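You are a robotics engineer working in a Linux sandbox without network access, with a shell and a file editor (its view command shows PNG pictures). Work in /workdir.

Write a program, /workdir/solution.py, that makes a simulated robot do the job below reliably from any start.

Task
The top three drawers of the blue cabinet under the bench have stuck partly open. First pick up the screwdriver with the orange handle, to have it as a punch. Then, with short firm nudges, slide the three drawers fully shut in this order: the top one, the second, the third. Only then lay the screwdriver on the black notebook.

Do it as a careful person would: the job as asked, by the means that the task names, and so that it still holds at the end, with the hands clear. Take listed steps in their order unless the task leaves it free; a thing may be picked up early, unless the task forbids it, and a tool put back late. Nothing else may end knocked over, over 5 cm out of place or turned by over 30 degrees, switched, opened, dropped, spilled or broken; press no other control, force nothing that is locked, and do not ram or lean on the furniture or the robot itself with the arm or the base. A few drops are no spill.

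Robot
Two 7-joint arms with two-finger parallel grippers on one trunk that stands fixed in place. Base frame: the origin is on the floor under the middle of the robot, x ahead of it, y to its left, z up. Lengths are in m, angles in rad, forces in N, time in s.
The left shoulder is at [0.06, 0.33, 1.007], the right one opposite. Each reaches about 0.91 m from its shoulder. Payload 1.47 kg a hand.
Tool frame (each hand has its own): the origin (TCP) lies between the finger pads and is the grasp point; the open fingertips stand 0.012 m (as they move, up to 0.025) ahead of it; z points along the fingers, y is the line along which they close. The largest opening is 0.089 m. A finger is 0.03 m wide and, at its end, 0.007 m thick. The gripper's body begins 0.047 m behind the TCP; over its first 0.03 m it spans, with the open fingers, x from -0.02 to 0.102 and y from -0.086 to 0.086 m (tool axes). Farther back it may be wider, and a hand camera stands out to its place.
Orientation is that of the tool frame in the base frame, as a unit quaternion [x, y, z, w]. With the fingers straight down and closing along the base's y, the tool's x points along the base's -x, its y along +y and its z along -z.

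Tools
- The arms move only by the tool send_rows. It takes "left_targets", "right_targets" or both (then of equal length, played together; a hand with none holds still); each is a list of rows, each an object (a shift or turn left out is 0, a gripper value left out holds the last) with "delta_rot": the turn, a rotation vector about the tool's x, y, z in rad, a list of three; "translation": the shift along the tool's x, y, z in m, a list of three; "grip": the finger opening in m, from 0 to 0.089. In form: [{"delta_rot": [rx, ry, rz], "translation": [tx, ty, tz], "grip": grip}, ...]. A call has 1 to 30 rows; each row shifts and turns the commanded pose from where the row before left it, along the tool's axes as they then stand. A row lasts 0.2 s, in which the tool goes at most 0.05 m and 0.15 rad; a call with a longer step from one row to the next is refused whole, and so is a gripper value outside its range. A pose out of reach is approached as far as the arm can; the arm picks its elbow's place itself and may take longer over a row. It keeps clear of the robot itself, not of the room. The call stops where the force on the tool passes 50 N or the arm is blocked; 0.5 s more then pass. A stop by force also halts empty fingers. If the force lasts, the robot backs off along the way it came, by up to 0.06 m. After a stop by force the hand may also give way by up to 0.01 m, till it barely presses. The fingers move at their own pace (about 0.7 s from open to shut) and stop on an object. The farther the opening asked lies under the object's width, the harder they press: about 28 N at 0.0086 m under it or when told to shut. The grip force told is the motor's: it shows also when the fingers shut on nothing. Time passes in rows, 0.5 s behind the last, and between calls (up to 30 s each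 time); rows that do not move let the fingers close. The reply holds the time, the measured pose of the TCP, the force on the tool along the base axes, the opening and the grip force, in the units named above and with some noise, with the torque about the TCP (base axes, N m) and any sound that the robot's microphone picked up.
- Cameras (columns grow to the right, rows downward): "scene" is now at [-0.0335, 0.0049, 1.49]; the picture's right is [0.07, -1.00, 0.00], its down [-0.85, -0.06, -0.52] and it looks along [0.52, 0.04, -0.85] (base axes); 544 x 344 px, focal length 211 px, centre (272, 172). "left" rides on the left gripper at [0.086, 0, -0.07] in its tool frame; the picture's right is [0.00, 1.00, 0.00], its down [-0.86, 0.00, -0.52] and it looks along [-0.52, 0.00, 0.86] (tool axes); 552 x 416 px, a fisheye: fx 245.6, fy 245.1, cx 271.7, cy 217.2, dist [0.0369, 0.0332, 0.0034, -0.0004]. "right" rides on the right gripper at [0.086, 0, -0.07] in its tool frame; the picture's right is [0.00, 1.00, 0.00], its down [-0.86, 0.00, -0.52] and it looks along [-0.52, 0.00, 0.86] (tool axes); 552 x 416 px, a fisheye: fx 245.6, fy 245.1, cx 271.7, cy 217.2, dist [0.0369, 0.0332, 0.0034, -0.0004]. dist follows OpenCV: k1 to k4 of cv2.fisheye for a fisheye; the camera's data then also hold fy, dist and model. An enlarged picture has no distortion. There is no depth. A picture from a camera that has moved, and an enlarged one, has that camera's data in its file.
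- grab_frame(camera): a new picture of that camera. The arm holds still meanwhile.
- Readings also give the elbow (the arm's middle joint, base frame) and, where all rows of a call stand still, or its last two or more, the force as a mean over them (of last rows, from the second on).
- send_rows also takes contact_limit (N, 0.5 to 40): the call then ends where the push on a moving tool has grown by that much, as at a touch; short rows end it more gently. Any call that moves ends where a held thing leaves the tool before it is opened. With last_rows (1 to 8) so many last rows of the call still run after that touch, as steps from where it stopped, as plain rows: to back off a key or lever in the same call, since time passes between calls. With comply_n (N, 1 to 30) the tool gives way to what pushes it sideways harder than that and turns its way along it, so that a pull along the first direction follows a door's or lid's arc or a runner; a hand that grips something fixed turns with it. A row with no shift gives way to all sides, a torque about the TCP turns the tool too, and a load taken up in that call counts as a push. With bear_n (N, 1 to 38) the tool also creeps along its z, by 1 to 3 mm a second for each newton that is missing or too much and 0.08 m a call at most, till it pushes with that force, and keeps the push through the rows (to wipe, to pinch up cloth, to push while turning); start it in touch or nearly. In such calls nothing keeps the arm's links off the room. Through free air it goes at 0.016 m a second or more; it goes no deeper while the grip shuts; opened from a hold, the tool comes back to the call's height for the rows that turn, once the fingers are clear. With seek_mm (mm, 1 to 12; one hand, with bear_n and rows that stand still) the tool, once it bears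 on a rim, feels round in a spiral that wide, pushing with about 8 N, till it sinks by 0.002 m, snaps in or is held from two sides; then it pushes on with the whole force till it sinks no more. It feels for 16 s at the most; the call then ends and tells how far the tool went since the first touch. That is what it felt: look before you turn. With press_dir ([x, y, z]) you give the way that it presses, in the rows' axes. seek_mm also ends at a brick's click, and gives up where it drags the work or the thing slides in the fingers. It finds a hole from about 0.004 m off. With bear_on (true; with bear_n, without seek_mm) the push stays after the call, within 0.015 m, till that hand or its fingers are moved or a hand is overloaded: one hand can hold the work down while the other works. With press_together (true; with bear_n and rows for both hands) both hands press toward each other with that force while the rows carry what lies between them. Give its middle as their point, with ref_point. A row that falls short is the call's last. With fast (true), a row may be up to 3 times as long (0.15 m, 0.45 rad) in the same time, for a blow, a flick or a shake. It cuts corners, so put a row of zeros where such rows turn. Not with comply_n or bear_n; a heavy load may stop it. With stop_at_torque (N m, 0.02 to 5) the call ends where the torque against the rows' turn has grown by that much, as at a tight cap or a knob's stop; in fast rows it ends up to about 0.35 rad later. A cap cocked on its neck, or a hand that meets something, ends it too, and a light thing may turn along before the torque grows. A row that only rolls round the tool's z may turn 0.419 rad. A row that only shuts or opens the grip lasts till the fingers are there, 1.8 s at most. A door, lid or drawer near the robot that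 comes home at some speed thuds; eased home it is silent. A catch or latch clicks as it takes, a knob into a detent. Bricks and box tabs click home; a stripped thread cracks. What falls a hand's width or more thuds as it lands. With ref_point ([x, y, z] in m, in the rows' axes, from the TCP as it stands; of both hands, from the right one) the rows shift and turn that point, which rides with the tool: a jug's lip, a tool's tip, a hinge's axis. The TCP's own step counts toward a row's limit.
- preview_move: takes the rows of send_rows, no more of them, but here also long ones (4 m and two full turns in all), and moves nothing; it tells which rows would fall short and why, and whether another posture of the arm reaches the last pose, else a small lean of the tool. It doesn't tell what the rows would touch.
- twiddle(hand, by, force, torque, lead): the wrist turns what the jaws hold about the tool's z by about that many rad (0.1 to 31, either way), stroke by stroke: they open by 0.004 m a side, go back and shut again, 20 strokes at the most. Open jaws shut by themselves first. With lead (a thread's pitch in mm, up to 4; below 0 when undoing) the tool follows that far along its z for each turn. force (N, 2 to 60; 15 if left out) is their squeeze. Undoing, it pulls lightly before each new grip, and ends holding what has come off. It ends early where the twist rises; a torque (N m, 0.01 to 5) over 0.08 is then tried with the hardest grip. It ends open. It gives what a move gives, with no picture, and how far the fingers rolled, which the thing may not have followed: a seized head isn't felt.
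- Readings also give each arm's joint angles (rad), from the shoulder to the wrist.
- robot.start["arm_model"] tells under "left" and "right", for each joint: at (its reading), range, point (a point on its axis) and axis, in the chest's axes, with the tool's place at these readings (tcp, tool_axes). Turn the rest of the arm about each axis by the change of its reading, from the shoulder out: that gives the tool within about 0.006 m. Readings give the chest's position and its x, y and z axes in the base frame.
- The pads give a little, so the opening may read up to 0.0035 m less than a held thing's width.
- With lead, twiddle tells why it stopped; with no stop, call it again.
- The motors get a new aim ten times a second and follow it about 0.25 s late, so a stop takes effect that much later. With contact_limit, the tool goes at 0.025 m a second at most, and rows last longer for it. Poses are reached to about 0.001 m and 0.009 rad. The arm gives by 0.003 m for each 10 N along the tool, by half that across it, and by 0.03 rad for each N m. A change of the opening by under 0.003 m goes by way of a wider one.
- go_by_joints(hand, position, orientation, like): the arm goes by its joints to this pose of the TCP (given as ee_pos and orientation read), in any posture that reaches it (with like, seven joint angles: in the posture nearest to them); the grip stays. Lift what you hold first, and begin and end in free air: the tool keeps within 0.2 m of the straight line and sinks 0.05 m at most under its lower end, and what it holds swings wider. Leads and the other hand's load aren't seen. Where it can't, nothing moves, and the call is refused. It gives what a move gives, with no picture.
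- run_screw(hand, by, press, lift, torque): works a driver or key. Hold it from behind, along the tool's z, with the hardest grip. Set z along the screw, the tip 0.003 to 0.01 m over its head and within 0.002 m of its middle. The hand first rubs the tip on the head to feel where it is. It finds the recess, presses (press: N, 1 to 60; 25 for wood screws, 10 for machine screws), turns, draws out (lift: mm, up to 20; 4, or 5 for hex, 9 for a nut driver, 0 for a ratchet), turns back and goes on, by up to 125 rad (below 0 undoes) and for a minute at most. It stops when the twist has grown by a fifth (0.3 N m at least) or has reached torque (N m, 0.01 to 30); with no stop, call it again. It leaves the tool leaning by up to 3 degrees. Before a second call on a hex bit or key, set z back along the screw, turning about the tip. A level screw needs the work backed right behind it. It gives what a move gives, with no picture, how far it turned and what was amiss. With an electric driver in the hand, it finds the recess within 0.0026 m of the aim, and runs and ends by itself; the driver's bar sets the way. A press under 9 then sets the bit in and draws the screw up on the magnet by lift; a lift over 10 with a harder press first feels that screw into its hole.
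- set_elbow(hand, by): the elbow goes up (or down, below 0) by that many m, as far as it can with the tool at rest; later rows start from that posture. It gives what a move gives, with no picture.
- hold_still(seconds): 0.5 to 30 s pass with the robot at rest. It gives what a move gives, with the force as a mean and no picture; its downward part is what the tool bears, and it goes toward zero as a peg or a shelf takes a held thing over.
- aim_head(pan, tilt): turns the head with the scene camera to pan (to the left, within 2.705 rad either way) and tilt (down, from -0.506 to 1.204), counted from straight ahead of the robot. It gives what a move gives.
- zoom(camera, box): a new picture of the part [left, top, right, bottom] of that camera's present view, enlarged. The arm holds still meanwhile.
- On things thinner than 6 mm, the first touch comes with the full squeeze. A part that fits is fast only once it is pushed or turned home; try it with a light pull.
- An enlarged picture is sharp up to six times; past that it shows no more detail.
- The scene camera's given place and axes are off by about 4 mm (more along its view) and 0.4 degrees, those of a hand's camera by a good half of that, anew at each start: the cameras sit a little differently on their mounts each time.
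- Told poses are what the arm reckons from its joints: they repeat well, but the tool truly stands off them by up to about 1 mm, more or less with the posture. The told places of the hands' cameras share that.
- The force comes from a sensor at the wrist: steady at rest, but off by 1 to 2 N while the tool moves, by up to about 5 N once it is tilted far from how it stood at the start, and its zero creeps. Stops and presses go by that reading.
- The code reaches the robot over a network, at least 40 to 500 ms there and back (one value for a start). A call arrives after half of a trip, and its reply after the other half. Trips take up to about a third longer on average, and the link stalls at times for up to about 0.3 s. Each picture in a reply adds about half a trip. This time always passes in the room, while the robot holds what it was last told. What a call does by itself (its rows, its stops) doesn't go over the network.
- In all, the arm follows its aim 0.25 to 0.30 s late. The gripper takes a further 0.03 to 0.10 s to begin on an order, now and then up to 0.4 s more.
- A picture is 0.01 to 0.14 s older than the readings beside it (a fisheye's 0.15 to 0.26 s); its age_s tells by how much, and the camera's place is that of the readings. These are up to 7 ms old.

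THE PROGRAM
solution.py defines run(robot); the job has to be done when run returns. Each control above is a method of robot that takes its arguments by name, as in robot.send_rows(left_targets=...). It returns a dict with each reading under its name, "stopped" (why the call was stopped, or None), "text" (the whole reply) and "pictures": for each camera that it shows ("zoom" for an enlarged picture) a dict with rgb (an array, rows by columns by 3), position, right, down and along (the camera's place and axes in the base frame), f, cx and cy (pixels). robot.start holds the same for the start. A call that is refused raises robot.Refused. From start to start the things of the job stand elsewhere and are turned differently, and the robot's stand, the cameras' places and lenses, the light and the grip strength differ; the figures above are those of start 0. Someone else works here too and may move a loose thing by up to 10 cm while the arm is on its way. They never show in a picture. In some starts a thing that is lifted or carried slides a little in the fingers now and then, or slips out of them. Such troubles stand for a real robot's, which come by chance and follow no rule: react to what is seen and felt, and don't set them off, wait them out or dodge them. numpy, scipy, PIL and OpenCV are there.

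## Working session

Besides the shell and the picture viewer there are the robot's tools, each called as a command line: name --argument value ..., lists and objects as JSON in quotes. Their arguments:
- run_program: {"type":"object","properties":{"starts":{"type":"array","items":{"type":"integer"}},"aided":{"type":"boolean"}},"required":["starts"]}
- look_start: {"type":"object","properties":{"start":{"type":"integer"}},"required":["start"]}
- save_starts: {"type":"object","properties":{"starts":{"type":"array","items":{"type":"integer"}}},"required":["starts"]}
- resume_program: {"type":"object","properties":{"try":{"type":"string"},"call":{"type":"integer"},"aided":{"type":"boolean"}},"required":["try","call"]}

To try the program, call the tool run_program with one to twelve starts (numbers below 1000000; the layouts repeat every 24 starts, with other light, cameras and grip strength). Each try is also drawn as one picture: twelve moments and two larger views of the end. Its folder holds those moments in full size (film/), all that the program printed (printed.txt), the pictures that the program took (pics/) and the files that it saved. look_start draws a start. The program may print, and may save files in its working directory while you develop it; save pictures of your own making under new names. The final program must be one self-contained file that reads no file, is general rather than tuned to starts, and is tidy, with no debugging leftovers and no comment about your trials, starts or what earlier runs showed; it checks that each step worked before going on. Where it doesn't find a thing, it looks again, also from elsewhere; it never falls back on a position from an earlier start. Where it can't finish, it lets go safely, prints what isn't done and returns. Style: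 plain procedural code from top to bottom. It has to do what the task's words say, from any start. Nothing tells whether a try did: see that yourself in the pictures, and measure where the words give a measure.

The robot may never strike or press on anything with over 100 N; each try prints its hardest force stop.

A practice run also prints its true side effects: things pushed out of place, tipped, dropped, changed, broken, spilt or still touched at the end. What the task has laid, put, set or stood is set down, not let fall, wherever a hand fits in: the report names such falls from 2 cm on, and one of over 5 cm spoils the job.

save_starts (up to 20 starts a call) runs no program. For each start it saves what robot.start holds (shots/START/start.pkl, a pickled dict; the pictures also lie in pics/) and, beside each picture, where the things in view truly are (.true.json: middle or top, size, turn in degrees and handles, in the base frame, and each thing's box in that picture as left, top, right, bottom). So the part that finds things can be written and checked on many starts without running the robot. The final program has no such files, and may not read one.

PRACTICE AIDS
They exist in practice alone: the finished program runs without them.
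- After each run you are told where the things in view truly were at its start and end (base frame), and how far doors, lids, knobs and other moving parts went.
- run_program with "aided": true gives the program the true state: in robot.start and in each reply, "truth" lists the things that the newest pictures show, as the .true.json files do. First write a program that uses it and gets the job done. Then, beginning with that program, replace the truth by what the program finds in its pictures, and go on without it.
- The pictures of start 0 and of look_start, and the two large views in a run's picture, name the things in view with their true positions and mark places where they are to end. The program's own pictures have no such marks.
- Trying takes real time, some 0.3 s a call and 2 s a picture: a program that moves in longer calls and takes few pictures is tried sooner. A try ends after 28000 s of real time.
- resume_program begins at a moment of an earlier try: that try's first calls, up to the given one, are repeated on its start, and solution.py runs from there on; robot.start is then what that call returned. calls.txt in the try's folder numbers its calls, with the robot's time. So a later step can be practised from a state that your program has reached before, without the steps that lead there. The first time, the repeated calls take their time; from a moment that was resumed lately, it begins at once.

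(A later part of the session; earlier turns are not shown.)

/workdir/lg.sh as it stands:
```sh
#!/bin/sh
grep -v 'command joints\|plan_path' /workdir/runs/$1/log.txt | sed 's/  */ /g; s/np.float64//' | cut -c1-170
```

run_program --starts '[4,8,9,10,11,12,17,21]' --aided true

```text
start 4: the program ran to its end; ended at 151 s after 103 calls; force stops 0; side effects: none; picture: runs/020_start4/film.png
truly, at the start (base frame, m): cross screwdriver middle [0.558, -0.235, 0.915], turned 146.0 degrees; top drawer cabinet drawer middle [0.593, -0.1, 0.706], slid to 0.08 (shut 0.0, open 0.375); second drawer cabinet drawer middle [0.573, -0.1, 0.634], slid to 0.1 (shut 0.0, open 0.375); third drawer cabinet drawer middle [0.553, -0.1, 0.562], slid to 0.12 (shut 0.0, open 0.375); notebook middle [0.6, 0.159, 0.906], turned -174.0 degrees
truly, at the end (base frame, m): cross screwdriver middle [0.597, 0.161, 0.928], turned 65.0 degrees; top drawer cabinet drawer middle [0.673, -0.1, 0.706], slid to -0.0 (shut 0.0, open 0.375); second drawer cabinet drawer middle [0.673, -0.1, 0.634], slid to -0.0 (shut 0.0, open 0.375); third drawer cabinet drawer middle [0.673, -0.1, 0.562], slid to -0.0 (shut 0.0, open 0.375); notebook middle [0.601, 0.16, 0.906], turned -174.0 degrees
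truly, parts that move: top drawer cabinet drawer slides from 0 (shut) to 375 (open) mm: 80 at the start, 0 to 80 on the way, -0 at the end; second drawer cabinet drawer slides from 0 (shut) to 375 (open) mm: 100 at the start, -0 to 100 on the way, -0 at the end; third drawer cabinet drawer slides from 0 (shut) to 375 (open) mm: 120 at the start, 0 to 120 on the way, -0 at the end; bath timer dial turns from 0 (shut) to 90 (open) degrees: 0 at the start, 0 to 0 on the way, 0 at the end; parts scale tare button slides from 0 (shut) to 2 (open) mm: -0 at the start, -0 to -0 on the way, -0 at the end; bath start button slides from 0 (shut) to 4 (open) mm: -0 at the start, -0 to -0 on the way, -0 at the end; extractor switch turns from 0 (shut) to 90 (open) degrees: 0 at the start, 0 to 0 on the way, 0 at the end; gauge plunger slides from 0 (shut) to 25 (open) mm: -0 at the start, -0 to -0 on the way, -0 at the end
Done: the three drawers are shut and the screwdriver lies on the notebook.

start 8: the program ran to its end; ended at 188 s after 116 calls; force stops 0; side effects: none; picture: runs/020_start8/film.png
truly, at the start (base frame, m): cross screwdriver middle [0.564, -0.057, 0.915], turned 132.0 degrees; top drawer cabinet drawer middle [0.593, -0.1, 0.706], slid to 0.08 (shut 0.0, open 0.375); second drawer cabinet drawer middle [0.573, -0.1, 0.634], slid to 0.1 (shut 0.0, open 0.375); third drawer cabinet drawer middle [0.553, -0.1, 0.562], slid to 0.12 (shut 0.0, open 0.375); notebook middle [0.571, 0.329, 0.906], turned -35.0 degrees
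truly, at the end (base frame, m): cross screwdriver middle [0.574, 0.33, 0.928], turned 86.0 degrees; top drawer cabinet drawer middle [0.673, -0.1, 0.706], slid to -0.0 (shut 0.0, open 0.375); second drawer cabinet drawer middle [0.673, -0.1, 0.634], slid to -0.0 (shut 0.0, open 0.375); third drawer cabinet drawer middle [0.673, -0.1, 0.562], slid to -0.0 (shut 0.0, open 0.375); notebook middle [0.571, 0.329, 0.906], turned -35.0 degrees
truly, parts that move: top drawer cabinet drawer slides from 0 (shut) to 375 (open) mm: 80 at the start, 0 to 80 on the way, -0 at the end; second drawer cabinet drawer slides from 0 (shut) to 375 (open) mm: 100 at the start, 0 to 100 on the way, -0 at the end; third drawer cabinet drawer slides from 0 (shut) to 375 (open) mm: 120 at the start, 0 to 120 on the way, -0 at the end; reset button slides from 0 (shut) to 4 (open) mm: -0 at the start, -0 to -0 on the way, -0 at the end; park button slides from 0 (shut) to 4 (open) mm: -0 at the start, -0 to -0 on the way, -0 at the end; emergency stop slides from 0 (shut) to 8 (open) mm: 0 at the start, 0 to 0 on the way, 0 at the end; gauge plunger slides from 0 (shut) to 25 (open) mm: -0 at the start, -0 to -0 on the way, -0 at the end; bath timer dial turns from 0 (shut) to 90 (open) degrees: 0 at the start, 0 to 0 on the way, 0 at the end
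Trying again: the notebook or the screwdriver has shifted.
Done: the three drawers are shut and the screwdriver lies on the notebook.

start 9: the program ran to its end; ended at 182 s after 115 calls; force stops 0; side effects: none; picture: runs/020_start9/film.png
truly, at the start (base frame, m): cross screwdriver middle [0.621, -0.011, 0.915], turned -30.0 degrees; top drawer cabinet drawer middle [0.593, -0.1, 0.706], slid to 0.08 (shut 0.0, open 0.375); second drawer cabinet drawer middle [0.573, -0.1, 0.634], slid to 0.1 (shut 0.0, open 0.375); third drawer cabinet drawer middle [0.553, -0.1, 0.562], slid to 0.12 (shut 0.0, open 0.375); notebook middle [0.56, 0.195, 0.906], turned -176.0 degrees
truly, at the end (base frame, m): cross screwdriver middle [0.537, 0.193, 0.928], turned 62.0 degrees; top drawer cabinet drawer middle [0.673, -0.1, 0.706], slid to -0.0 (shut 0.0, open 0.375); second drawer cabinet drawer middle [0.673, -0.1, 0.634], slid to -0.0 (shut 0.0, open 0.375); third drawer cabinet drawer middle [0.673, -0.1, 0.562], slid to -0.0 (shut 0.0, open 0.375); notebook middle [0.56, 0.195, 0.906], turned -176.0 degrees
truly, parts that move: top drawer cabinet drawer slides from 0 (shut) to 375 (open) mm: 80 at the start, 0 to 80 on the way, -0 at the end; second drawer cabinet drawer slides from 0 (shut) to 375 (open) mm: 100 at the start, 0 to 100 on the way, -0 at the end; third drawer cabinet drawer slides from 0 (shut) to 375 (open) mm: 120 at the start, 0 to 120 on the way, -0 at the end; gauge plunger slides from 0 (shut) to 25 (open) mm: -0 at the start, -0 to -0 on the way, -0 at the end; emergency stop slides from 0 (shut) to 8 (open) mm: 0 at the start, 0 to 0 on the way, 0 at the end; reset button slides from 0 (shut) to 4 (open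) mm: -0 at the start, -0 to -0 on the way, -0 at the end; main switch turns from 0 (shut) to 90 (open) degrees: 90 at the start, 90 to 90 on the way, 90 at the end; park button slides from 0 (shut) to 4 (open) mm: -0 at the start, -0 to -0 on the way, -0 at the end
Trying again: the screwdriver slipped out of the fingers.
Done: the three drawers are shut and the screwdriver lies on the notebook.

start 10: the program ran to its end; ended at 184 s after 109 calls; force stops 0; side effects: none; picture: runs/020_start10/film.png
truly, at the start (base frame, m): cross screwdriver middle [0.636, -0.279, 0.915], turned 74.0 degrees; top drawer cabinet drawer middle [0.593, -0.15, 0.706], slid to 0.08 (shut 0.0, open 0.375); second drawer cabinet drawer middle [0.573, -0.15, 0.634], slid to 0.1 (shut 0.0, open 0.375); third drawer cabinet drawer middle [0.553, -0.15, 0.562], slid to 0.12 (shut 0.0, open 0.375); notebook middle [0.617, 0.172, 0.906], turned 119.0 degrees; emergency stop middle [0.8, 0.084, 0.984], slid to 0.0 (shut 0.0, open 0.008); reset button middle [0.795, 0.164, 0.962], slid to -0.0 (shut 0.0, open 0.004); gauge plunger middle [0.821, -0.055, 1.088], slid to -0.0 (shut 0.0, open 0.025)
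truly, at the end (base frame, m): cross screwdriver middle [0.617, 0.175, 0.928], turned 58.0 degrees; top drawer cabinet drawer middle [0.673, -0.15, 0.706], slid to -0.0 (shut 0.0, open 0.375); second drawer cabinet drawer middle [0.673, -0.15, 0.634], slid to -0.0 (shut 0.0, open 0.375); third drawer cabinet drawer middle [0.673, -0.15, 0.562], slid to -0.0 (shut 0.0, open 0.375); notebook middle [0.617, 0.172, 0.906], turned 119.0 degrees
truly, parts that move: top drawer cabinet drawer slides from 0 (shut) to 375 (open) mm: 80 at the start, 0 to 80 on the way, -0 at the end; second drawer cabinet drawer slides from 0 (shut) to 375 (open) mm: 100 at the start, -0 to 100 on the way, -0 at the end; third drawer cabinet drawer slides from 0 (shut) to 375 (open) mm: 120 at the start, 0 to 120 on the way, -0 at the end; emergency stop slides from 0 (shut) to 8 (open) mm: 0 at the start, 0 to 0 on the way, 0 at the end; reset button slides from 0 (shut) to 4 (open) mm: -0 at the start, -0 to -0 on the way, -0 at the end; gauge plunger slides from 0 (shut) to 25 (open) mm: -0 at the start, -0 to -0 on the way, -0 at the end; park button slides from 0 (shut) to 4 (open) mm: -0 at the start, -0 to -0 on the way, -0 at the end; focus button slides from 0 (shut) to 4 (open) mm: -0 at the start, -0 to -0 on the way, -0 at the end
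Trying again: the fingers did not come down round the handle.
Done: the three drawers are shut and the screwdriver lies on the notebook.

start 11: the program ran to its end; ended at 217 s after 141 calls; force stops 0; side effects: none; picture: runs/020_start11/film.png
truly, at the start (base frame, m): cross screwdriver middle [0.62, -0.1, 0.915], turned 29.0 degrees; top drawer cabinet drawer middle [0.593, -0.2, 0.706], slid to 0.08 (shut 0.0, open 0.375); second drawer cabinet drawer middle [0.573, -0.2, 0.634], slid to 0.1 (shut 0.0, open 0.375); third drawer cabinet drawer middle [0.553, -0.2, 0.562], slid to 0.12 (shut 0.0, open 0.375); notebook middle [0.621, 0.25, 0.906], turned -82.0 degrees
truly, at the end (base frame, m): cross screwdriver middle [0.616, 0.251, 0.928], turned 37.0 degrees; top drawer cabinet drawer middle [0.673, -0.2, 0.706], slid to -0.0 (shut 0.0, open 0.375); second drawer cabinet drawer middle [0.673, -0.2, 0.634], slid to -0.0 (shut 0.0, open 0.375); third drawer cabinet drawer middle [0.673, -0.2, 0.562], slid to -0.0 (shut 0.0, open 0.375); notebook middle [0.621, 0.25, 0.906], turned -82.0 degrees
truly, parts that move: top drawer cabinet drawer slides from 0 (shut) to 375 (open) mm: 80 at the start, 0 to 80 on the way, -0 at the end; second drawer cabinet drawer slides from 0 (shut) to 375 (open) mm: 100 at the start, -0 to 100 on the way, -0 at the end; third drawer cabinet drawer slides from 0 (shut) to 375 (open) mm: 120 at the start, 0 to 120 on the way, -0 at the end; gauge plunger slides from 0 (shut) to 25 (open) mm: -0 at the start, -0 to -0 on the way, -0 at the end; emergency stop slides from 0 (shut) to 8 (open) mm: 0 at the start, 0 to 0 on the way, 0 at the end; reset button slides from 0 (shut) to 4 (open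) mm: -0 at the start, -0 to -0 on the way, -0 at the end; main switch turns from 0 (shut) to 90 (open) degrees: 90 at the start, 90 to 90 on the way, 90 at the end; park button slides from 0 (shut) to 4 (open) mm: -0 at the start, -0 to -0 on the way, -0 at the end
Trying again: the screwdriver slipped out of the fingers.
Trying again: the notebook or the screwdriver has shifted.
Trying again: the screwdriver is not where it was.
Done: the three drawers are shut and the screwdriver lies on the notebook.

start 12: the program ran to its end; ended at 167 s after 106 calls; force stops 0; side effects: none; picture: runs/020_start12/film.png
truly, at the start (base frame, m): cross screwdriver middle [0.581, -0.298, 0.915], turned -173.0 degrees; top drawer cabinet drawer middle [0.593, -0.15, 0.706], slid to 0.08 (shut 0.0, open 0.375); second drawer cabinet drawer middle [0.573, -0.15, 0.634], slid to 0.1 (shut 0.0, open 0.375); third drawer cabinet drawer middle [0.553, -0.15, 0.562], slid to 0.12 (shut 0.0, open 0.375); notebook middle [0.571, 0.101, 0.906], turned 135.0 degrees
truly, at the end (base frame, m): cross screwdriver middle [0.59, 0.108, 0.928], turned 16.0 degrees; top drawer cabinet drawer middle [0.673, -0.15, 0.706], slid to -0.0 (shut 0.0, open 0.375); second drawer cabinet drawer middle [0.673, -0.15, 0.634], slid to -0.0 (shut 0.0, open 0.375); third drawer cabinet drawer middle [0.673, -0.15, 0.562], slid to -0.0 (shut 0.0, open 0.375); notebook middle [0.59, 0.104, 0.906], turned 136.0 degrees
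truly, parts that move: top drawer cabinet drawer slides from 0 (shut) to 375 (open) mm: 80 at the start, 0 to 80 on the way, -0 at the end; second drawer cabinet drawer slides from 0 (shut) to 375 (open) mm: 100 at the start, -0 to 100 on the way, -0 at the end; third drawer cabinet drawer slides from 0 (shut) to 375 (open) mm: 120 at the start, 0 to 120 on the way, -0 at the end; gauge plunger slides from 0 (shut) to 25 (open) mm: -0 at the start, -0 to -0 on the way, -0 at the end; emergency stop slides from 0 (shut) to 8 (open) mm: 0 at the start, 0 to 0 on the way, 0 at the end; bath timer dial turns from 0 (shut) to 90 (open) degrees: 0 at the start, 0 to 0 on the way, 0 at the end; bath start button slides from 0 (shut) to 4 (open) mm: -0 at the start, -0 to -0 on the way, -0 at the end; extractor switch turns from 0 (shut) to 90 (open) degrees: 0 at the start, 0 to 0 on the way, 0 at the end
Done: the three drawers are shut and the screwdriver lies on the notebook.

start 17: the program ran to its end; ended at 150 s after 104 calls; force stops 0; side effects: none; picture: runs/020_start17/film.png
truly, at the start (base frame, m): cross screwdriver middle [0.598, -0.358, 0.915], turned -153.0 degrees; top drawer cabinet drawer middle [0.593, -0.15, 0.706], slid to 0.08 (shut 0.0, open 0.375); second drawer cabinet drawer middle [0.573, -0.15, 0.634], slid to 0.1 (shut 0.0, open 0.375); third drawer cabinet drawer middle [0.553, -0.15, 0.562], slid to 0.12 (shut 0.0, open 0.375); notebook middle [0.646, -0.097, 0.906], turned 170.0 degrees
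truly, at the end (base frame, m): cross screwdriver middle [0.644, -0.1, 0.928], turned -70.0 degrees; top drawer cabinet drawer middle [0.673, -0.15, 0.706], slid to -0.0 (shut 0.0, open 0.375); second drawer cabinet drawer middle [0.673, -0.15, 0.634], slid to -0.0 (shut 0.0, open 0.375); third drawer cabinet drawer middle [0.673, -0.15, 0.562], slid to -0.0 (shut 0.0, open 0.375); notebook middle [0.646, -0.097, 0.906], turned 170.0 degrees
truly, parts that move: top drawer cabinet drawer slides from 0 (shut) to 375 (open) mm: 80 at the start, 0 to 80 on the way, -0 at the end; second drawer cabinet drawer slides from 0 (shut) to 375 (open) mm: 100 at the start, 0 to 100 on the way, -0 at the end; third drawer cabinet drawer slides from 0 (shut) to 375 (open) mm: 120 at the start, 0 to 120 on the way, -0 at the end; bath timer dial turns from 0 (shut) to 90 (open) degrees: 0 at the start, 0 to 0 on the way, 0 at the end; parts scale tare button slides from 0 (shut) to 2 (open) mm: -0 at the start, -0 to -0 on the way, -0 at the end; bath start button slides from 0 (shut) to 4 (open) mm: -0 at the start, -0 to -0 on the way, -0 at the end; extractor switch turns from 0 (shut) to 90 (open) degrees: 0 at the start, 0 to 0 on the way, 0 at the end; gauge plunger slides from 0 (shut) to 25 (open) mm: -0 at the start, -0 to -0 on the way, -0 at the end
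Done: the three drawers are shut and the screwdriver lies on the notebook.

start 21: the program ran to its end; ended at 217 s after 142 calls; force stops 0; side effects: none; picture: runs/020_start21/film.png
truly, at the start (base frame, m): cross screwdriver middle [0.553, -0.133, 0.915], turned -67.0 degrees; top drawer cabinet drawer middle [0.593, -0.1, 0.706], slid to 0.08 (shut 0.0, open 0.375); second drawer cabinet drawer middle [0.573, -0.1, 0.634], slid to 0.1 (shut 0.0, open 0.375); third drawer cabinet drawer middle [0.553, -0.1, 0.562], slid to 0.12 (shut 0.0, open 0.375); notebook middle [0.657, 0.128, 0.906], turned 14.0 degrees; gauge plunger middle [0.821, -0.005, 1.088], slid to -0.0 (shut 0.0, open 0.025)
truly, at the end (base frame, m): cross screwdriver middle [0.654, 0.125, 0.925], turned -50.0 degrees; top drawer cabinet drawer middle [0.673, -0.1, 0.706], slid to -0.0 (shut 0.0, open 0.375); second drawer cabinet drawer middle [0.673, -0.1, 0.634], slid to -0.0 (shut 0.0, open 0.375); third drawer cabinet drawer middle [0.673, -0.1, 0.562], slid to -0.0 (shut 0.0, open 0.375); notebook middle [0.658, 0.128, 0.906], turned 14.0 degrees
truly, parts that move: top drawer cabinet drawer slides from 0 (shut) to 375 (open) mm: 80 at the start, 0 to 80 on the way, -0 at the end; second drawer cabinet drawer slides from 0 (shut) to 375 (open) mm: 100 at the start, -0 to 100 on the way, -0 at the end; third drawer cabinet drawer slides from 0 (shut) to 375 (open) mm: 120 at the start, 0 to 120 on the way, -0 at the end; gauge plunger slides from 0 (shut) to 25 (open) mm: -0 at the start, -0 to -0 on the way, -0 at the end; parts scale tare button slides from 0 (shut) to 2 (open) mm: -0 at the start, -0 to -0 on the way, -0 at the end; emergency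 stop slides from 0 (shut) to 8 (open) mm: 0 at the start, 0 to 0 on the way, 0 at the end; bath timer dial turns from 0 (shut) to 90 (open) degrees: 0 at the start, 0 to 0 on the way, 0 at the end; reset button slides from 0 (shut) to 4 (open) mm: -0 at the start, -0 to -0 on the way, -0 at the end
Trying again: the screwdriver slipped out of the fingers.
Trying again: the notebook or the screwdriver has shifted.
Done: the three drawers are shut and the screwdriver lies on the notebook.
```

```bash
cd /workdir && for s in 4 8 9 10 11 12 17 21; do echo "== $s"; ./lg.sh 020_start$s | awk '/choose_grasp/{print; exit} {print}' | grep -v 'find_openings\|centre_cab\|travel\|find_notebook'; done
```

```text
== 4
FORCE (50, None, None, None)
[ 9.1 #1] find_screwdriver [ 0.126 -0.164 0.915] 146 err [-1.255 4. 0. ] -0.2 (0.2s)
[ 9.1 #1] plan_pick 6.17 gap 0.08 variant [ 0. 0. -0.6] (0.0s)
[ 14.6 #2] find_screwdriver [ 0.128 -0.161 0.915] 145 err [0.393 1.635 0. ] -0.7 (0.3s)
[ 19.9 #2] command right [ 0.133 -0.176 0.928] F [-0.6, -0.4, 1.0] gap 0.0799 (0.0s)
[ 19.9 #3] fit_lying [ 0.128 -0.161 0.915] 145 err [0.816 1.477 0. ] -0.6 shares [0.789 0.968] (0.1s)
[ 22.1 #3] plan_drag right shift [-0.03 -0.052 0. ] (0.0s)
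[ 25.2 #3] command right [ 0.105 -0.228 0.93 ] F [-0.6, -0.5, 0.1] gap 0.0399 (0.0s)
[ 28.1 #4] find_screwdriver [ 0.097 -0.212 0.915] 127 err [0.126 1.347 0. ] -0.7 (0.3s)
[ 28.1 #4] drag_nearer done, now [ 0.097 -0.212 0.915] (0.9s)
[ 28.1 #4] choose_grasp ('right', 1, (0.3267993877991494)) (8.6s)
== 8
FORCE (0, None, 0.016, None)
[ 9.0 #1] find_screwdriver [0.125 0.005 0.915] 134 err [5.338 2.524 0. ] 1.7 (0.2s)
[ 9.0 #1] plan_pick 2.18 gap 0.06 variant [ 0. -0.016 0. ] (0.0s)
[ 17.4 #2] find_screwdriver [0.119 0.006 0.915] 132 err [-0.738 0.338 0. ] 0.3 (0.3s)
[ 21.9 #2] command right [ 0.129 -0.006 0.926] F [-0.2, -0.1, 0.2] gap 0.0601 (0.0s)
[ 21.9 #3] fit_lying [0.12 0.005 0.915] 132 err [ 0.03 -0.53 0. ] -0.1 shares [0.947 0.833] (0.1s)
[ 23.9 #3] plan_drag right shift [-0.018 -0.098 0. ] (0.0s)
[ 28.5 #3] command right [ 0.113 -0.105 0.928] F [0.0, 0.1, -0.3] gap 0.0335 (0.0s)
[ 31.6 #4] find_screwdriver [ 0.103 -0.093 0.915] 132 err [-0.253 0.508 0. ] -0.5 (0.3s)
[ 31.6 #4] drag_nearer done, now [ 0.103 -0.093 0.915] (1.0s)
[ 31.6 #4] choose_grasp ('left', -1, (-0.1967993877991494)) (12.4s)
== 9
FORCE (-50, None, None, None)
[ 9.2 #1] find_screwdriver [0.092 0.119 0.915] -29 err [ 0.631 -2.066 0. ] 0.8 (0.2s)
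[ 9.2 #1] plan_pick 5.36 gap 0.06 variant [ 0.17 0. -0.3 ] (0.0s)
[ 14.0 #2] find_screwdriver [0.091 0.125 0.915] -30 err [-0.424 -2.742 0. ] -0.1 (0.2s)
[ 18.1 #2] command right [0.103 0.107 0.932] F [-0.1, -0.2, 0.5] gap 0.06 (0.0s)
[ 18.1 #3] fit_lying [0.091 0.126 0.915] -30 err [-0.71 -1.303 0. ] -0.3 shares [0.954 0.929] (0.1s)
[ 20.1 #3] plan_drag right shift [-0.005 -0.03 0. ] (0.0s)
[ 21.9 #3] command right [0.097 0.079 0.934] F [0.7, 2.1, 3.4] gap 0.0332 (0.0s)
[ 25.4 #4] find_screwdriver [0.08 0.099 0.915] -36 err [-1.532 -0.538 0. ] -0.8 (0.2s)
[ 25.4 #4] drag_nearer done, now [0.08 0.099 0.915] (0.6s)
[ 25.4 #4] choose_grasp ('right', 1, (0.065)) (11.0s)
== 10
FORCE (50, 0.17, 0.016, 0.6)
[ 10.3 #1] find_screwdriver [ 0.14 -0.183 0.915] 75 err [-2.375 -1.013 0. ] 0.9 (0.2s)
[ 10.3 #1] plan_pick 9.76 gap 0.08 variant [ 0.17 -0.016 -0.6 ] (0.0s)
[ 16.1 #2] find_screwdriver [ 0.145 -0.172 0.915] 74 err [2.356 0.624 0. ] -0.3 (0.3s)
[ 20.4 #2] command right [ 0.121 -0.209 0.952] F [0.1, 0.5, 0.6] gap 0.08 stopped in row 3 ( (0.0s)
[ 20.4 #3] fit_lying [ 0.156 -0.155 0.915] 75 err [24.202 76.877 0. ] 2.8 shares [0.801 0. ] (0.1s)
[ 22.4 #4] find_screwdriver [ 0.132 -0.23 0.915] 70 err [0.766 1.419 0. ] -1.6 (0.3s)
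>>> Trying again: the fingers did not come down round the handle.
[ 22.4 #4] plan_pick 9.61 gap 0.08 variant [ 0.17 0.016 -0.6 ] (0.0s)
[ 25.1 #5] find_screwdriver [ 0.133 -0.231 0.915] 72 err [1.696 0.726 0. ] 0.2 (0.2s)
[ 29.6 #5] command right [ 0.122 -0.232 0.933] F [-0.1, 0.6, 0.4] gap 0.08 (0.0s)
[ 29.6 #6] fit_lying [ 0.132 -0.232 0.915] 72 err [1.055 0.056 0. ] 0.4 shares [0.874 0.971] (0.1s)
[ 32.0 #6] plan_drag right shift [-0.06 0. 0. ] (0.0s)
[ 35.1 #6] command right [ 0.064 -0.233 0.935] F [2.8, 0.5, 5.4] gap 0.036 (0.0s)
[ 39.0 #7] find_screwdriver [ 0.067 -0.226 0.915] 48 err [1.705 1.734 0. ] -0.1 (0.2s)
[ 39.0 #7] drag_nearer done, now [ 0.067 -0.226 0.915] (0.7s)
[ 39.0 #7] choose_grasp ('right', 1, (0.3267993877991494)) (8.4s)
== 11
FORCE (None, None, None, 0.6)
[ 9.5 #1] find_screwdriver [0.092 0.071 0.915] 28 err [-0.236 0.111 0. ] -0.8 (0.2s)
[ 9.5 #1] plan_pick 5.85 gap 0.08 variant [0. 0. 0.6] (0.0s)
[ 15.7 #2] find_screwdriver [0.092 0.078 0.915] 28 err [ 0.134 -1.873 0. ] -0.7 (0.2s)
[ 20.0 #2] command right [0.091 0.078 0.925] F [0.1, 0.0, 0.4] gap 0.0799 (0.0s)
[ 20.0 #3] fit_lying [0.091 0.078 0.915] 28 err [-1.115 -2.54 0. ] -1.1 shares [0.828 0.999] (0.1s)
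[ 21.9 #3] plan_drag right shift [-0.005 -0.03 0. ] (0.0s)
[ 24.0 #3] command right [0.087 0.048 0.927] F [0.1, 0.0, 0.1] gap 0.0335 (0.0s)
[ 27.2 #4] find_screwdriver [0.089 0.052 0.915] 64 err [ 0.102 -0.877 0. ] 0.1 (0.2s)
[ 27.2 #4] drag_nearer done, now [0.089 0.052 0.915] (1.4s)
[ 27.2 #4] choose_grasp ('right', 1, (0.3267993877991494)) (13.4s)
== 12
FORCE (40, 0.3, None, None)
[ 9.4 #1] find_screwdriver [ 0.16 -0.143 0.915] -176 err [1.498 0.906 0. ] -2.6 (0.2s)
forced variant does not reach
[ 9.4 #1] plan_pick 0.50 gap 0.06 variant [0. 0. 0.] (0.1s)
[ 17.2 #2] find_screwdriver [ 0.16 -0.135 0.915] -173 err [ 1.186 -0.037 0. ] -0.0 (0.3s)
[ 21.8 #2] command right [ 0.16 -0.135 0.926] F [-0.2, 0.2, -0.3] gap 0.06 (0.0s)
[ 21.8 #3] fit_lying [ 0.159 -0.135 0.915] -173 err [ 0.755 -0.085 0. ] 0.0 shares [0.983 0.884] (0.1s)
[ 24.0 #3] plan_drag right shift [-0.06 0. 0. ] (0.0s)
[ 27.4 #3] command right [ 0.1 -0.134 0.928] F [0.0, -0.2, -1.2] gap 0.0333 (0.0s)
[ 30.4 #4] find_screwdriver [ 0.1 -0.135 0.915] -173 err [ 1.248 -0.398 0. ] -0.5 (0.3s)
[ 30.4 #4] drag_nearer done, now [ 0.1 -0.135 0.915] (1.3s)
[ 30.4 #4] choose_grasp ('right', -1, (0.065)) (7.1s)
== 17
FORCE (-40, 0.3, 0.016, None)
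[ 8.9 #1] find_screwdriver [ 0.172 -0.183 0.915] -155 err [ 5.897 -2.854 0. ] -1.6 (0.2s)
[ 8.9 #1] plan_pick 5.54 gap 0.06 variant [-0.3 0.016 0. ] (0.0s)
[ 14.0 #2] find_screwdriver [ 0.166 -0.169 0.915] -153 err [0.095 1.92 0. ] -0.5 (0.3s)
[ 18.4 #2] command right [ 0.138 -0.191 0.936] F [-0.2, -0.2, 0.2] gap 0.0601 (0.0s)
[ 18.4 #3] fit_lying [ 0.166 -0.17 0.915] -153 err [0.076 0.728 0. ] -0.4 shares [0.987 0.978] (0.1s)
[ 19.9 #3] plan_drag right shift [-0.077 0.064 0. ] (0.0s)
[ 24.6 #3] command right [ 0.062 -0.127 0.936] F [-0.1, 0.2, 0.1] gap 0.0281 (0.0s)
[ 27.6 #4] find_screwdriver [ 0.09 -0.104 0.915] -153 err [-0.424 2.529 0. ] -0.9 (0.2s)
[ 27.6 #4] drag_nearer done, now [ 0.09 -0.104 0.915] (0.7s)
[ 27.6 #4] choose_grasp ('right', -1, (0.065)) (6.4s)
== 21
FORCE (None, 0.3, None, 0.3)
[ 9.9 #1] find_screwdriver [0.051 0.022 0.915] -66 err [4.76 1.254 0. ] 1.1 (0.2s)
[ 9.9 #1] plan_pick 6.50 gap 0.06 variant [0.3 0. 0.3] (0.0s)
[ 16.1 #2] find_screwdriver [0.047 0.026 0.915] -67 err [-0.122 -1.3 0. ] -0.0 (0.2s)
[ 21.1 #2] command right [0.044 0.021 0.931] F [-0.1, -0.2, 0.1] gap 0.0601 (0.0s)
[ 21.1 #3] fit_lying [0.046 0.025 0.915] -67 err [-0.275 -1.569 0. ] 0.1 shares [0.94 0.903] (0.1s)
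[ 22.5 #3] plan_drag right shift [ 0.03 -0.052 0. ] (0.0s)
[ 25.6 #3] command right [ 0.073 -0.03 0.933] F [0.0, -0.1, -0.6] gap 0.0345 (0.0s)
[ 28.2 #4] find_screwdriver [ 0.073 -0.026 0.915] -53 err [ 0.207 -1.299 0. ] 0.1 (0.2s)
[ 28.2 #4] drag_nearer done, now [ 0.073 -0.026 0.915] (1.2s)
[ 28.2 #4] choose_grasp ('right', 1, (0.3267993877991494)) (10.4s)
```

```bash
cd /workdir && for s in 9 11 21; do echo "== $s"; ./lg.sh 020_start$s | grep -B6 -A6 '>>> Trying'; done
```

```text
== 9
[ 25.4 #4] plan_pick 0.58 gap 0.06 variant [0. 0. 0.] (0.0s)
[ 43.9 #4] travel right cost 0.58 at [0.08 0.099 1.016] q [ 0.971 0.465 -0.552 1.348 0.241 1.395 1.049] (0.3s)
[ 43.9 #5] find_screwdriver [0.081 0.099 0.915] -36 err [-0.392 -0.316 0. ] -0.9 (0.2s)
[ 48.0 #5] command right [0.082 0.099 0.926] F [-0.1, 0.0, 0.4] gap 0.06 (0.0s)
[ 48.0 #6] fit_lying [0.08 0.099 0.915] -36 err [-1.288 -0.038 0. ] -0.8 shares [0.698 0.967] (0.1s)
[ 49.8 #7] find_hold mid [-1.649 0. 12.512] pitch 3.2 true mid [-0.204 -0.443 11.301] pitch 3.7 y -0.02 0.08 0.1 0.12 (0.2s)
>>> Trying again: the screwdriver slipped out of the fingers.
[ 57.6 #7] travel right cost 0.27 at [-0.144 0.05 1.217] q [ 1.72 -0.499 -0.478 1.794 -0.588 1.659 -1.953] (0.0s)
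[ 57.6 #8] find_notebook [0.085 0.302 0.913] 93 err [ 4.437 -3.192] -1.2 (0.9s)
[ 57.6 #8] find_screwdriver [0.08 0.105 0.915] -34 err [-1.512 -2.507 0. ] 0.4 (0.2s)
[ 57.6 #8] choose_grasp ('right', 1, (0.065)) (10.9s)
[ 57.6 #8] plan_pick 0.57 gap 0.06 variant [0. 0. 0.] (0.0s)
[ 75.9 #8] travel right cost 0.57 at [0.08 0.105 1.016] q [ 1.188 0.567 -0.886 1.327 0.433 1.444 0.914] (0.0s)
== 11
[ 27.2 #4] plan_pick 0.20 gap 0.06 variant [0. 0. 0.] (0.0s)
[ 43.0 #4] travel right cost 0.20 at [0.082 0.038 1.018] q [ 0.845 0.044 -0.622 1.905 0.265 1.05 -1.009] (0.0s)
[ 43.0 #5] find_screwdriver [0.089 0.052 0.915] 64 err [-0.291 -1.527 0. ] -0.0 (0.2s)
[ 47.2 #5] command right [0.086 0.048 0.929] F [0.1, 0.4, 0.3] gap 0.0599 (0.0s)
[ 47.2 #6] fit_lying [0.088 0.052 0.915] 64 err [-0.429 -1.469 0. ] -0.2 shares [0.859 1. ] (0.1s)
[ 48.6 #7] find_hold mid [ 1.394 0. 12.113] pitch 17.4 true mid [ 1.226 -0.484 15.134] pitch 18.7 y 0.01 0.08 0.1 0.12 (0.2s)
>>> Trying again: the screwdriver slipped out of the fingers.
[ 53.2 #7] travel right cost 0.15 at [-0.144 0.05 1.217] q [ 1.442 -0.724 -0.34 1.96 -0.575 1.688 -2.097] (0.0s)
[ 53.2 #8] find_notebook [0.141 0.461 0.913] 7 err [1.65 3.683] -0.7 (1.0s)
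[ 53.2 #8] find_screwdriver [0.088 0.047 0.915] 63 err [ 0.652 -2.132 0. ] 0.6 (0.2s)
[ 53.2 #8] choose_grasp ('right', 1, (0.3267993877991494)) (13.7s)
[ 53.2 #8] plan_pick 0.31 gap 0.06 variant [0. 0. 0.] (0.0s)
[ 71.6 #8] travel right cost 0.31 at [0.081 0.033 1.018] q [ 0.844 0.031 -0.625 1.919 0.253 1.041 -0.984] (0.0s)
--
[ 147.8 #24] travel right cost 0.24 at [-0.144 0.05 1.217] q [ 0.632 -0.654 0.066 1.996 -0.2 1.504 -2.464] (0.9s)
[ 147.8 #25] find_notebook [0.141 0.462 0.913] 7 err [1.079 4.792] -0.8 (1.1s)
[ 147.8 #25] find_openings [ 0.002 0.001 -0.001] eye [-0.249 0.049 1.25 ] origin [ 0.479 -0.207 0. ] yaw -0.22 (0.0s)
[ 154.2 #25] travel right cost 1.58 at [0.075 0.405 1.031] q [ 0.804 0.792 0.008 0.786 0.026 1.309 -0.12 ] (0.0s)
[ 154.2 #26] find_notebook [0.142 0.455 0.913] 8 err [ 2.287 -2.617] -0.3 (1.0s)
[ 154.2 #27] find_hold mid [-7.667 0. 13.687] pitch 25.4 true mid [-7.11 -0.199 13.639] pitch 25.6 y 0.00 -0.0 -0.0 -0.0 (0.2s)
>>> Trying again: the notebook or the screwdriver has shifted.
[ 156.9 #27] travel right cost 0.22 at [0.086 0.412 1.032] q [ 0.84 0.689 -0.019 1.007 -0.061 1.073 0.196] (0.0s)
[ 156.9 #28] find_notebook [0.141 0.457 0.913] 7 err [ 1.387 -0.578] -0.7 (1.0s)
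[ 156.9 #29] find_hold mid [-7.962 0. 12.508] pitch 25.1 true mid [-7.177 -0.568 11.993] pitch 25.5 y 0.00 -0.0 -0.0 -0.0 (0.2s)
[ 163.3 #29] command right [0.098 0.423 0.943] F [0.2, 0.6, 0.1] gap 0.0316 stopped in row 14 (0.0s)
[ 166.7 #30] find_screwdriver [0.094 0.424 0.928] 37 err [-0.618 -0.764 0. ] -0.1 (0.2s)
[ 171.5 #30] travel right cost 0.24 at [-0.144 0.05 1.217] q [ 1.443 -0.723 -0.341 1.959 -0.576 1.688 -2.096] (0.0s)
--
[ 171.5 #31] find_screwdriver [0.106 0.436 0.928] -142 err [10.61 12.203 0. ] -178.9 (0.3s)
[ 171.5 #31] choose_grasp ('left', 1, (0.065)) (0.8s)
[ 179.4 #31] travel right cost 0.34 at [-0.23 -0.453 1.22 ] q [-0.166 -0.277 -0.679 1.508 -0.179 1.847 1.466] (0.0s)
[ 179.4 #31] plan_pick 0.61 gap 0.06 variant [0. 0. 0.] (0.0s)
[ 186.3 #31] travel left cost 0.61 at [0.106 0.436 1.029] q [ 0.189 0.198 -0. 1.619 -0. 1.325 -2.288] (0.0s)
[ 186.3 #32] find_screwdriver [0.094 0.423 0.928] 37 err [-1.079 -0.885 0. ] -0.0 (0.2s)
>>> Trying again: the screwdriver is not where it was.
[ 186.3 #32] choose_grasp ('left', 1, (0.065)) (0.8s)
[ 186.3 #32] plan_pick 0.55 gap 0.06 variant [0. 0. 0.] (0.0s)
[ 193.5 #32] travel left cost 0.55 at [0.094 0.423 1.029] q [ 0.218 0.167 -0. 1.659 -0. 1.316 0.863] (0.0s)
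[ 193.5 #33] find_screwdriver [0.095 0.426 0.928] 37 err [-0.307 2.345 0. ] -0.1 (0.3s)
[ 197.8 #33] command left [0.095 0.426 0.939] F [-0.3, 0.2, 0.4] gap 0.0599 (0.0s)
[ 197.8 #34] fit_lying [0.094 0.426 0.928] 37 err [-0.801 1.79 0. ] 0.0 shares [0.957 0.982] (0.1s)
== 21
[ 45.4 #5] find_screwdriver [ 0.071 -0.02 0.915] -53 err [-2.063 5.081 0. ] -0.4 (0.3s)
[ 49.7 #5] command right [ 0.068 -0.017 0.929] F [-0.2, -0.3, 0.4] gap 0.0605 (0.0s)
[ 49.7 #6] fit_lying [ 0.071 -0.02 0.915] -54 err [-1.834 4.772 0. ] -0.5 shares [0.811 0.972] (0.1s)
[ 51.2 #7] find_hold mid [-0.289 0. 15.885] pitch 18.4 true mid [ 4.656 0.404 15.08 ] pitch 18.5 y -0.00 0.08 0.1 0.12 (0.2s)
[ 53.2 #8] find_hold mid [-0.006 -0. 14.482] pitch 18.9 true mid [ -9.783 -26.436 79.759] pitch 26.5 y 0.13 0.08 0.1 0.12 (0.2s)
[ 53.2 #8] plan_nudges 0 cost 0.47 axis [ 0.966 0.089 -0.243] fingers [ 0.313 -0.859 -0.404] hinge load -0.00 (0.2s)
>>> Trying again: the screwdriver slipped out of the fingers.
[ 61.0 #8] travel right cost 0.31 at [-0.144 0.05 1.217] q [ 0.88 -0.409 0.056 1.815 -0.281 1.506 -2.221] (0.0s)
[ 61.0 #9] find_notebook [0.18 0.239 0.913] 103 err [8.672 2.281] -1.1 (0.9s)
[ 61.0 #9] find_screwdriver [ 0.262 -0.006 0.915] -111 err [12.802 -1.704 -2. ] 3.5 (0.2s)
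[ 61.0 #9] choose_grasp None (0.3s)
[ 61.0 #9] plan_pick 11.96 gap 0.08 variant [ 0.3 0.016 -0.6 ] (0.0s)
[ 72.8 #9] travel right cost 11.96 at [ 0.205 -0.035 1.02 ] q [ 0.974 0.258 -0.693 1.978 0.422 0.227 2.425] (0.0s)
--
[ 198.5 #28] travel right cost 0.39 at [-0.144 0.05 1.217] q [ 0.88 -0.408 0.055 1.814 -0.282 1.506 -2.22 ] (1.2s)
[ 198.5 #29] find_notebook [0.18 0.242 0.913] 103 err [8.18 5.323] -1.2 (1.1s)
[ 198.5 #29] find_openings [ 0.001 -0.002 -0.001] eye [-0.249 0.05 1.25 ] origin [ 0.484 -0.108 0. ] yaw -0.15 (0.0s)
[ 202.3 #29] travel right cost 3.79 at [0.127 0.264 1.03 ] q [ 0.631 0.704 0.057 0.988 0.19 1.108 -1.442] (0.0s)
[ 202.3 #30] find_notebook [0.171 0.238 0.913] 104 err [-1.043 1.374] -0.0 (1.0s)
[ 202.3 #31] find_hold mid [ 2.403 -0. 13.715] pitch -3.0 true mid [ 4.451 -0.581 13.917] pitch 1.7 y -0.06 -0.0 -0.0 -0.0 (0.2s)
>>> Trying again: the notebook or the screwdriver has shifted.
[ 205.1 #31] travel right cost 3.43 at [0.126 0.259 1.03 ] q [ 0.658 0.773 0.036 0.843 0.122 1.238 -1.677] (0.0s)
[ 205.1 #32] find_notebook [0.174 0.236 0.913] 104 err [ 1.722 -0.765] 0.3 (1.1s)
[ 205.1 #33] find_hold mid [ 2.349 -0. 14. ] pitch -2.9 true mid [ 4.499 -0.537 14.604] pitch 1.0 y -0.06 -0.0 -0.0 -0.0 (0.2s)
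[ 211.3 #33] command right [0.134 0.269 0.945] F [0.7, 0.0, 0.5] gap 0.0293 stopped in row 13 (0.0s)
[ 214.2 #34] find_screwdriver [0.134 0.276 0.928] -46 err [ 0.417 -1.724 -1. ] 3.9 (0.2s)
[ 216.9 #34] travel right cost 0.14 at [-0.144 0.05 1.217] q [ 0.881 -0.409 0.056 1.815 -0.282 1.506 -2.219] (0.0s)
```

```bash
cd /workdir && ./lg.sh 020_start21 | sed -n '12,60p'; cat mont.py; ls runs/020_start11
```

```text
[ 21.1 #3] fit_lying [0.046 0.025 0.915] -67 err [-0.275 -1.569 0. ] 0.1 shares [0.94 0.903] (0.1s)
[ 22.5 #3] plan_drag right shift [ 0.03 -0.052 0. ] (0.0s)
[ 25.6 #3] command right [ 0.073 -0.03 0.933] F [0.0, -0.1, -0.6] gap 0.0345 (0.0s)
[ 28.2 #4] find_screwdriver [ 0.073 -0.026 0.915] -53 err [ 0.207 -1.299 0. ] 0.1 (0.2s)
[ 28.2 #4] drag_nearer done, now [ 0.073 -0.026 0.915] (1.2s)
[ 28.2 #4] choose_grasp ('right', 1, (0.3267993877991494)) (10.4s)
[ 28.2 #4] plan_pick 0.45 gap 0.06 variant [0. 0. 0.] (0.0s)
[ 45.4 #4] travel right cost 0.45 at [ 0.064 -0.014 1.018] q [ 0.56 0.141 -0.054 1.749 -0.268 1.225 1.517] (0.0s)
[ 45.4 #5] find_screwdriver [ 0.071 -0.02 0.915] -53 err [-2.063 5.081 0. ] -0.4 (0.3s)
[ 49.7 #5] command right [ 0.068 -0.017 0.929] F [-0.2, -0.3, 0.4] gap 0.0605 (0.0s)
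[ 49.7 #6] fit_lying [ 0.071 -0.02 0.915] -54 err [-1.834 4.772 0. ] -0.5 shares [0.811 0.972] (0.1s)
[ 51.2 #7] find_hold mid [-0.289 0. 15.885] pitch 18.4 true mid [ 4.656 0.404 15.08 ] pitch 18.5 y -0.00 0.08 0.1 0.12 (0.2s)
[ 53.2 #8] find_hold mid [-0.006 -0. 14.482] pitch 18.9 true mid [ -9.783 -26.436 79.759] pitch 26.5 y 0.13 0.08 0.1 0.12 (0.2s)
[ 53.2 #8] plan_nudges 0 cost 0.47 axis [ 0.966 0.089 -0.243] fingers [ 0.313 -0.859 -0.404] hinge load -0.00 (0.2s)
>>> Trying again: the screwdriver slipped out of the fingers.
[ 61.0 #8] travel right cost 0.31 at [-0.144 0.05 1.217] q [ 0.88 -0.409 0.056 1.815 -0.281 1.506 -2.221] (0.0s)
[ 61.0 #9] find_notebook [0.18 0.239 0.913] 103 err [8.672 2.281] -1.1 (0.9s)
[ 61.0 #9] find_screwdriver [ 0.262 -0.006 0.915] -111 err [12.802 -1.704 -2. ] 3.5 (0.2s)
[ 61.0 #9] choose_grasp None (0.3s)
[ 61.0 #9] plan_pick 11.96 gap 0.08 variant [ 0.3 0.016 -0.6 ] (0.0s)
[ 72.8 #9] travel right cost 11.96 at [ 0.205 -0.035 1.02 ] q [ 0.974 0.258 -0.693 1.978 0.422 0.227 2.425] (0.0s)
[ 72.8 #10] find_screwdriver [0.256 0.005 0.915] -110 err [ 6.585 9.117 -2. ] 4.1 (0.2s)
[ 77.2 #10] command right [ 0.231 -0.015 0.936] F [-0.1, -0.3, 0.4] gap 0.08 (0.0s)
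[ 77.2 #11] fit_lying [0.257 0.002 0.915] -109 err [ 7.709 6.844 -2. ] 4.9 shares [0.701 0.953] (0.1s)
[ 79.2 #11] plan_drag right shift [-0.094 -0.034 0. ] (0.0s)
[ 82.0 #11] command right [ 0.194 -0.028 0.945] F [-0.3, -0.3, 0.7] gap 0.0256 stopped in row 11 (0.0s)
[ 84.8 #12] find_screwdriver [ 0.228 -0.002 0.915] -133 err [ 8.815 7.292 -1. ] 3.6 (0.3s)
[ 84.8 #12] drag_nearer done, now [ 0.228 -0.002 0.915] (1.0s)
[ 84.8 #12] choose_grasp ('right', -1, (-0.1967993877991494)) (6.5s)
[ 84.8 #12] plan_pick 1.46 gap 0.06 variant [0. 0. 0.] (0.0s)
[ 100.3 #12] travel right cost 1.46 at [ 0.217 -0.013 1.018] q [ 0.581 0.577 -0.467 1.223 0.427 1.197 -0.724] (0.3s)
[ 100.3 #13] find_screwdriver [ 0.215 -0.009 0.915] -134 err [-4.122 0.105 -1. ] 3.4 (0.2s)
[ 104.5 #13] command right [ 0.212 -0.012 0.928] F [-0.2, 0.0, 0.2] gap 0.0601 (0.0s)
[ 104.5 #14] fit_lying [ 0.216 -0.01 0.915] -134 err [-3.181 -0.345 -1. ] 3.4 shares [0.923 0.814] (0.1s)
[ 106.8 #15] find_hold mid [-0.71 0. 16.51] pitch -12.2 true mid [ 3.627 1.265 14.005] pitch -7.1 y -0.05 0.08 0.1 0.12 (0.2s)
[ 108.8 #16] find_hold mid [-0.584 -0. 14.426] pitch -12.4 true mid [ 3.69 1.079 14.026] pitch -7.2 y -0.05 0.08 0.1 0.12 (0.2s)
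[ 108.8 #16] plan_nudges 0 cost 0.41 axis [ 0.966 0. -0.259] fingers [-0.209 -0.977 0.052] hinge load -0.00 (0.2s)
[ 117.2 #16] travel right cost 0.41 at [-0.225 0.014 0.777] q [ 1.505 1.228 -0.503 1.444 -0.064 2.114 -2.31 ] (0.4s)
[ 117.2 #17] find_hold mid [-0.826 -0. 16.355] pitch -9.9 true mid [ 4.075 0.19 14.312] pitch -3.6 y -0.06 0.08 0.1 0.12 (0.2s)
[ 119.9 #18] find_hold mid [-0.834 -0. 15.695] pitch -10.2 true mid [ 3.516 -0.379 13.814] pitch -2.9 y -0.07 0.0547 0.1 0.12 (0.2s)
[ 122.5 #19] find_hold mid [-0.41 -0. 15.691] pitch -9.9 true mid [ 3.374 -0.102 14.702] pitch -3.8 y -0.06 0.0306 0.1 0.12 (0.2s)
[ 125.1 #19] command right [-0.147 0.022 0.775] F [0.0, -0.5, -0.2] gap 0.03 heard: click (0.0s)
[ 128.0 #19] command right [-0.131 0.022 0.775] F [-0.8, -0.3, -0.4] gap 0.03 stopped in row 7 ( (0.0s)
[ 129.0 #19] plan_nudges 1 cost 1.82 axis [ 0.866 0. -0.5 ] fingers [-0.15 -0.985 0.085] hinge load -0.00 (0.2s)
[ 136.1 #19] travel right cost 1.82 at [-0.229 -0.164 0.742] q [ 1.448 1.066 -0.443 2.097 -0.213 1.6 -2.463] (0.6s)
[ 136.1 #20] find_hold mid [ 0.004 -0. 14.81 ] pitch -9.8 true mid [ 4.216 -0.232 13.652] pitch -3.4 y -0.06 -0.0 0.1 0.12 (0.2s)
[ 138.9 #21] find_hold mid [-0.027 -0. 15.175] pitch -9.8 true mid [ 4.266 -0.518 14.664] pitch -4.2 y -0.05 -0.0 0.0749 0.12 (0.2s)
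[ 141.5 #22] find_hold mid [ 0.24 -0. 15.329] pitch -9.7 true mid [ 4.723 -0.115 14.444] pitch -3.3 y -0.06 -0.0 0.0533 0.12 (0.1s)
[ 144.1 #23] find_hold mid [-0.004 -0. 15.499] pitch -9.8 true mid [ 4.578 -0.101 14.196] pitch -3.1 y -0.06 -0.0 0.0305 0.12 (0.2s)
import sys
from PIL import Image, ImageDraw
def mont(files,out,cols=3,w=None):
    ims=[Image.open(f).convert('RGB') for f in files]
    if w: ims=[im.resize((w,int(im.height*w/im.width)),Image.LANCZOS) for im in ims]
    W=max(i.width for i in ims);H=max(i.height for i in ims)
    M=Image.new('RGB',(W*min(cols,len(ims)),H*((len(ims)+cols-1)//cols)))
    for k,(im,f) in enumerate(zip(ims,files)):
        ImageDraw.Draw(im).text((3,3),'/'.join(f.split('/')[-3:]),fill='yellow'); M.paste(im,(W*(k%cols),H*(k//cols)))
    M.save(out)
if __name__=='__main__':
    a=sys.argv[1:]; mont(a[3:],a[0],int(a[1]),int(a[2]) or None)
calls.txt
film
film.png
log.txt
look_001_overview.pkl
look_002_reach_handle.pkl
look_003_reach_handle.pkl
look_004_rise_and_look.pkl
look_005_reach_handle.pkl
look_006_reach_handle.pkl
look_007_pick_up.pkl
look_008_overview.pkl
look_009_reach_handle.pkl
look_010_reach_handle.pkl
look_011_pick_up.pkl
look_012_see_hold.pkl
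look_013_see_hold.pkl
look_014_see_hold.pkl
look_015_see_hold.pkl
look_016_see_hold.pkl
look_017_see_hold.pkl
look_018_see_hold.pkl
look_019_see_hold.pkl
look_020_see_hold.pkl
look_021_see_hold.pkl
look_022_see_hold.pkl
look_023_see_hold.pkl
look_024_see_hold.pkl
look_025_overview.pkl
look_026_lay_on_notebook.pkl
look_027_see_hold.pkl
look_028_lay_on_notebook.pkl
look_029_see_hold.pkl
look_030_rise_and_look.pkl
look_031_overview.pkl
look_032_reach_handle.pkl
look_033_reach_handle.pkl
look_034_reach_handle.pkl
look_035_pick_up.pkl
look_036_see_hold.pkl
look_037_lay_on_notebook.pkl
look_038_see_hold.pkl
look_039_rise_and_look.pkl
look_040_overview.pkl
pics
printed.txt
solution.py
```

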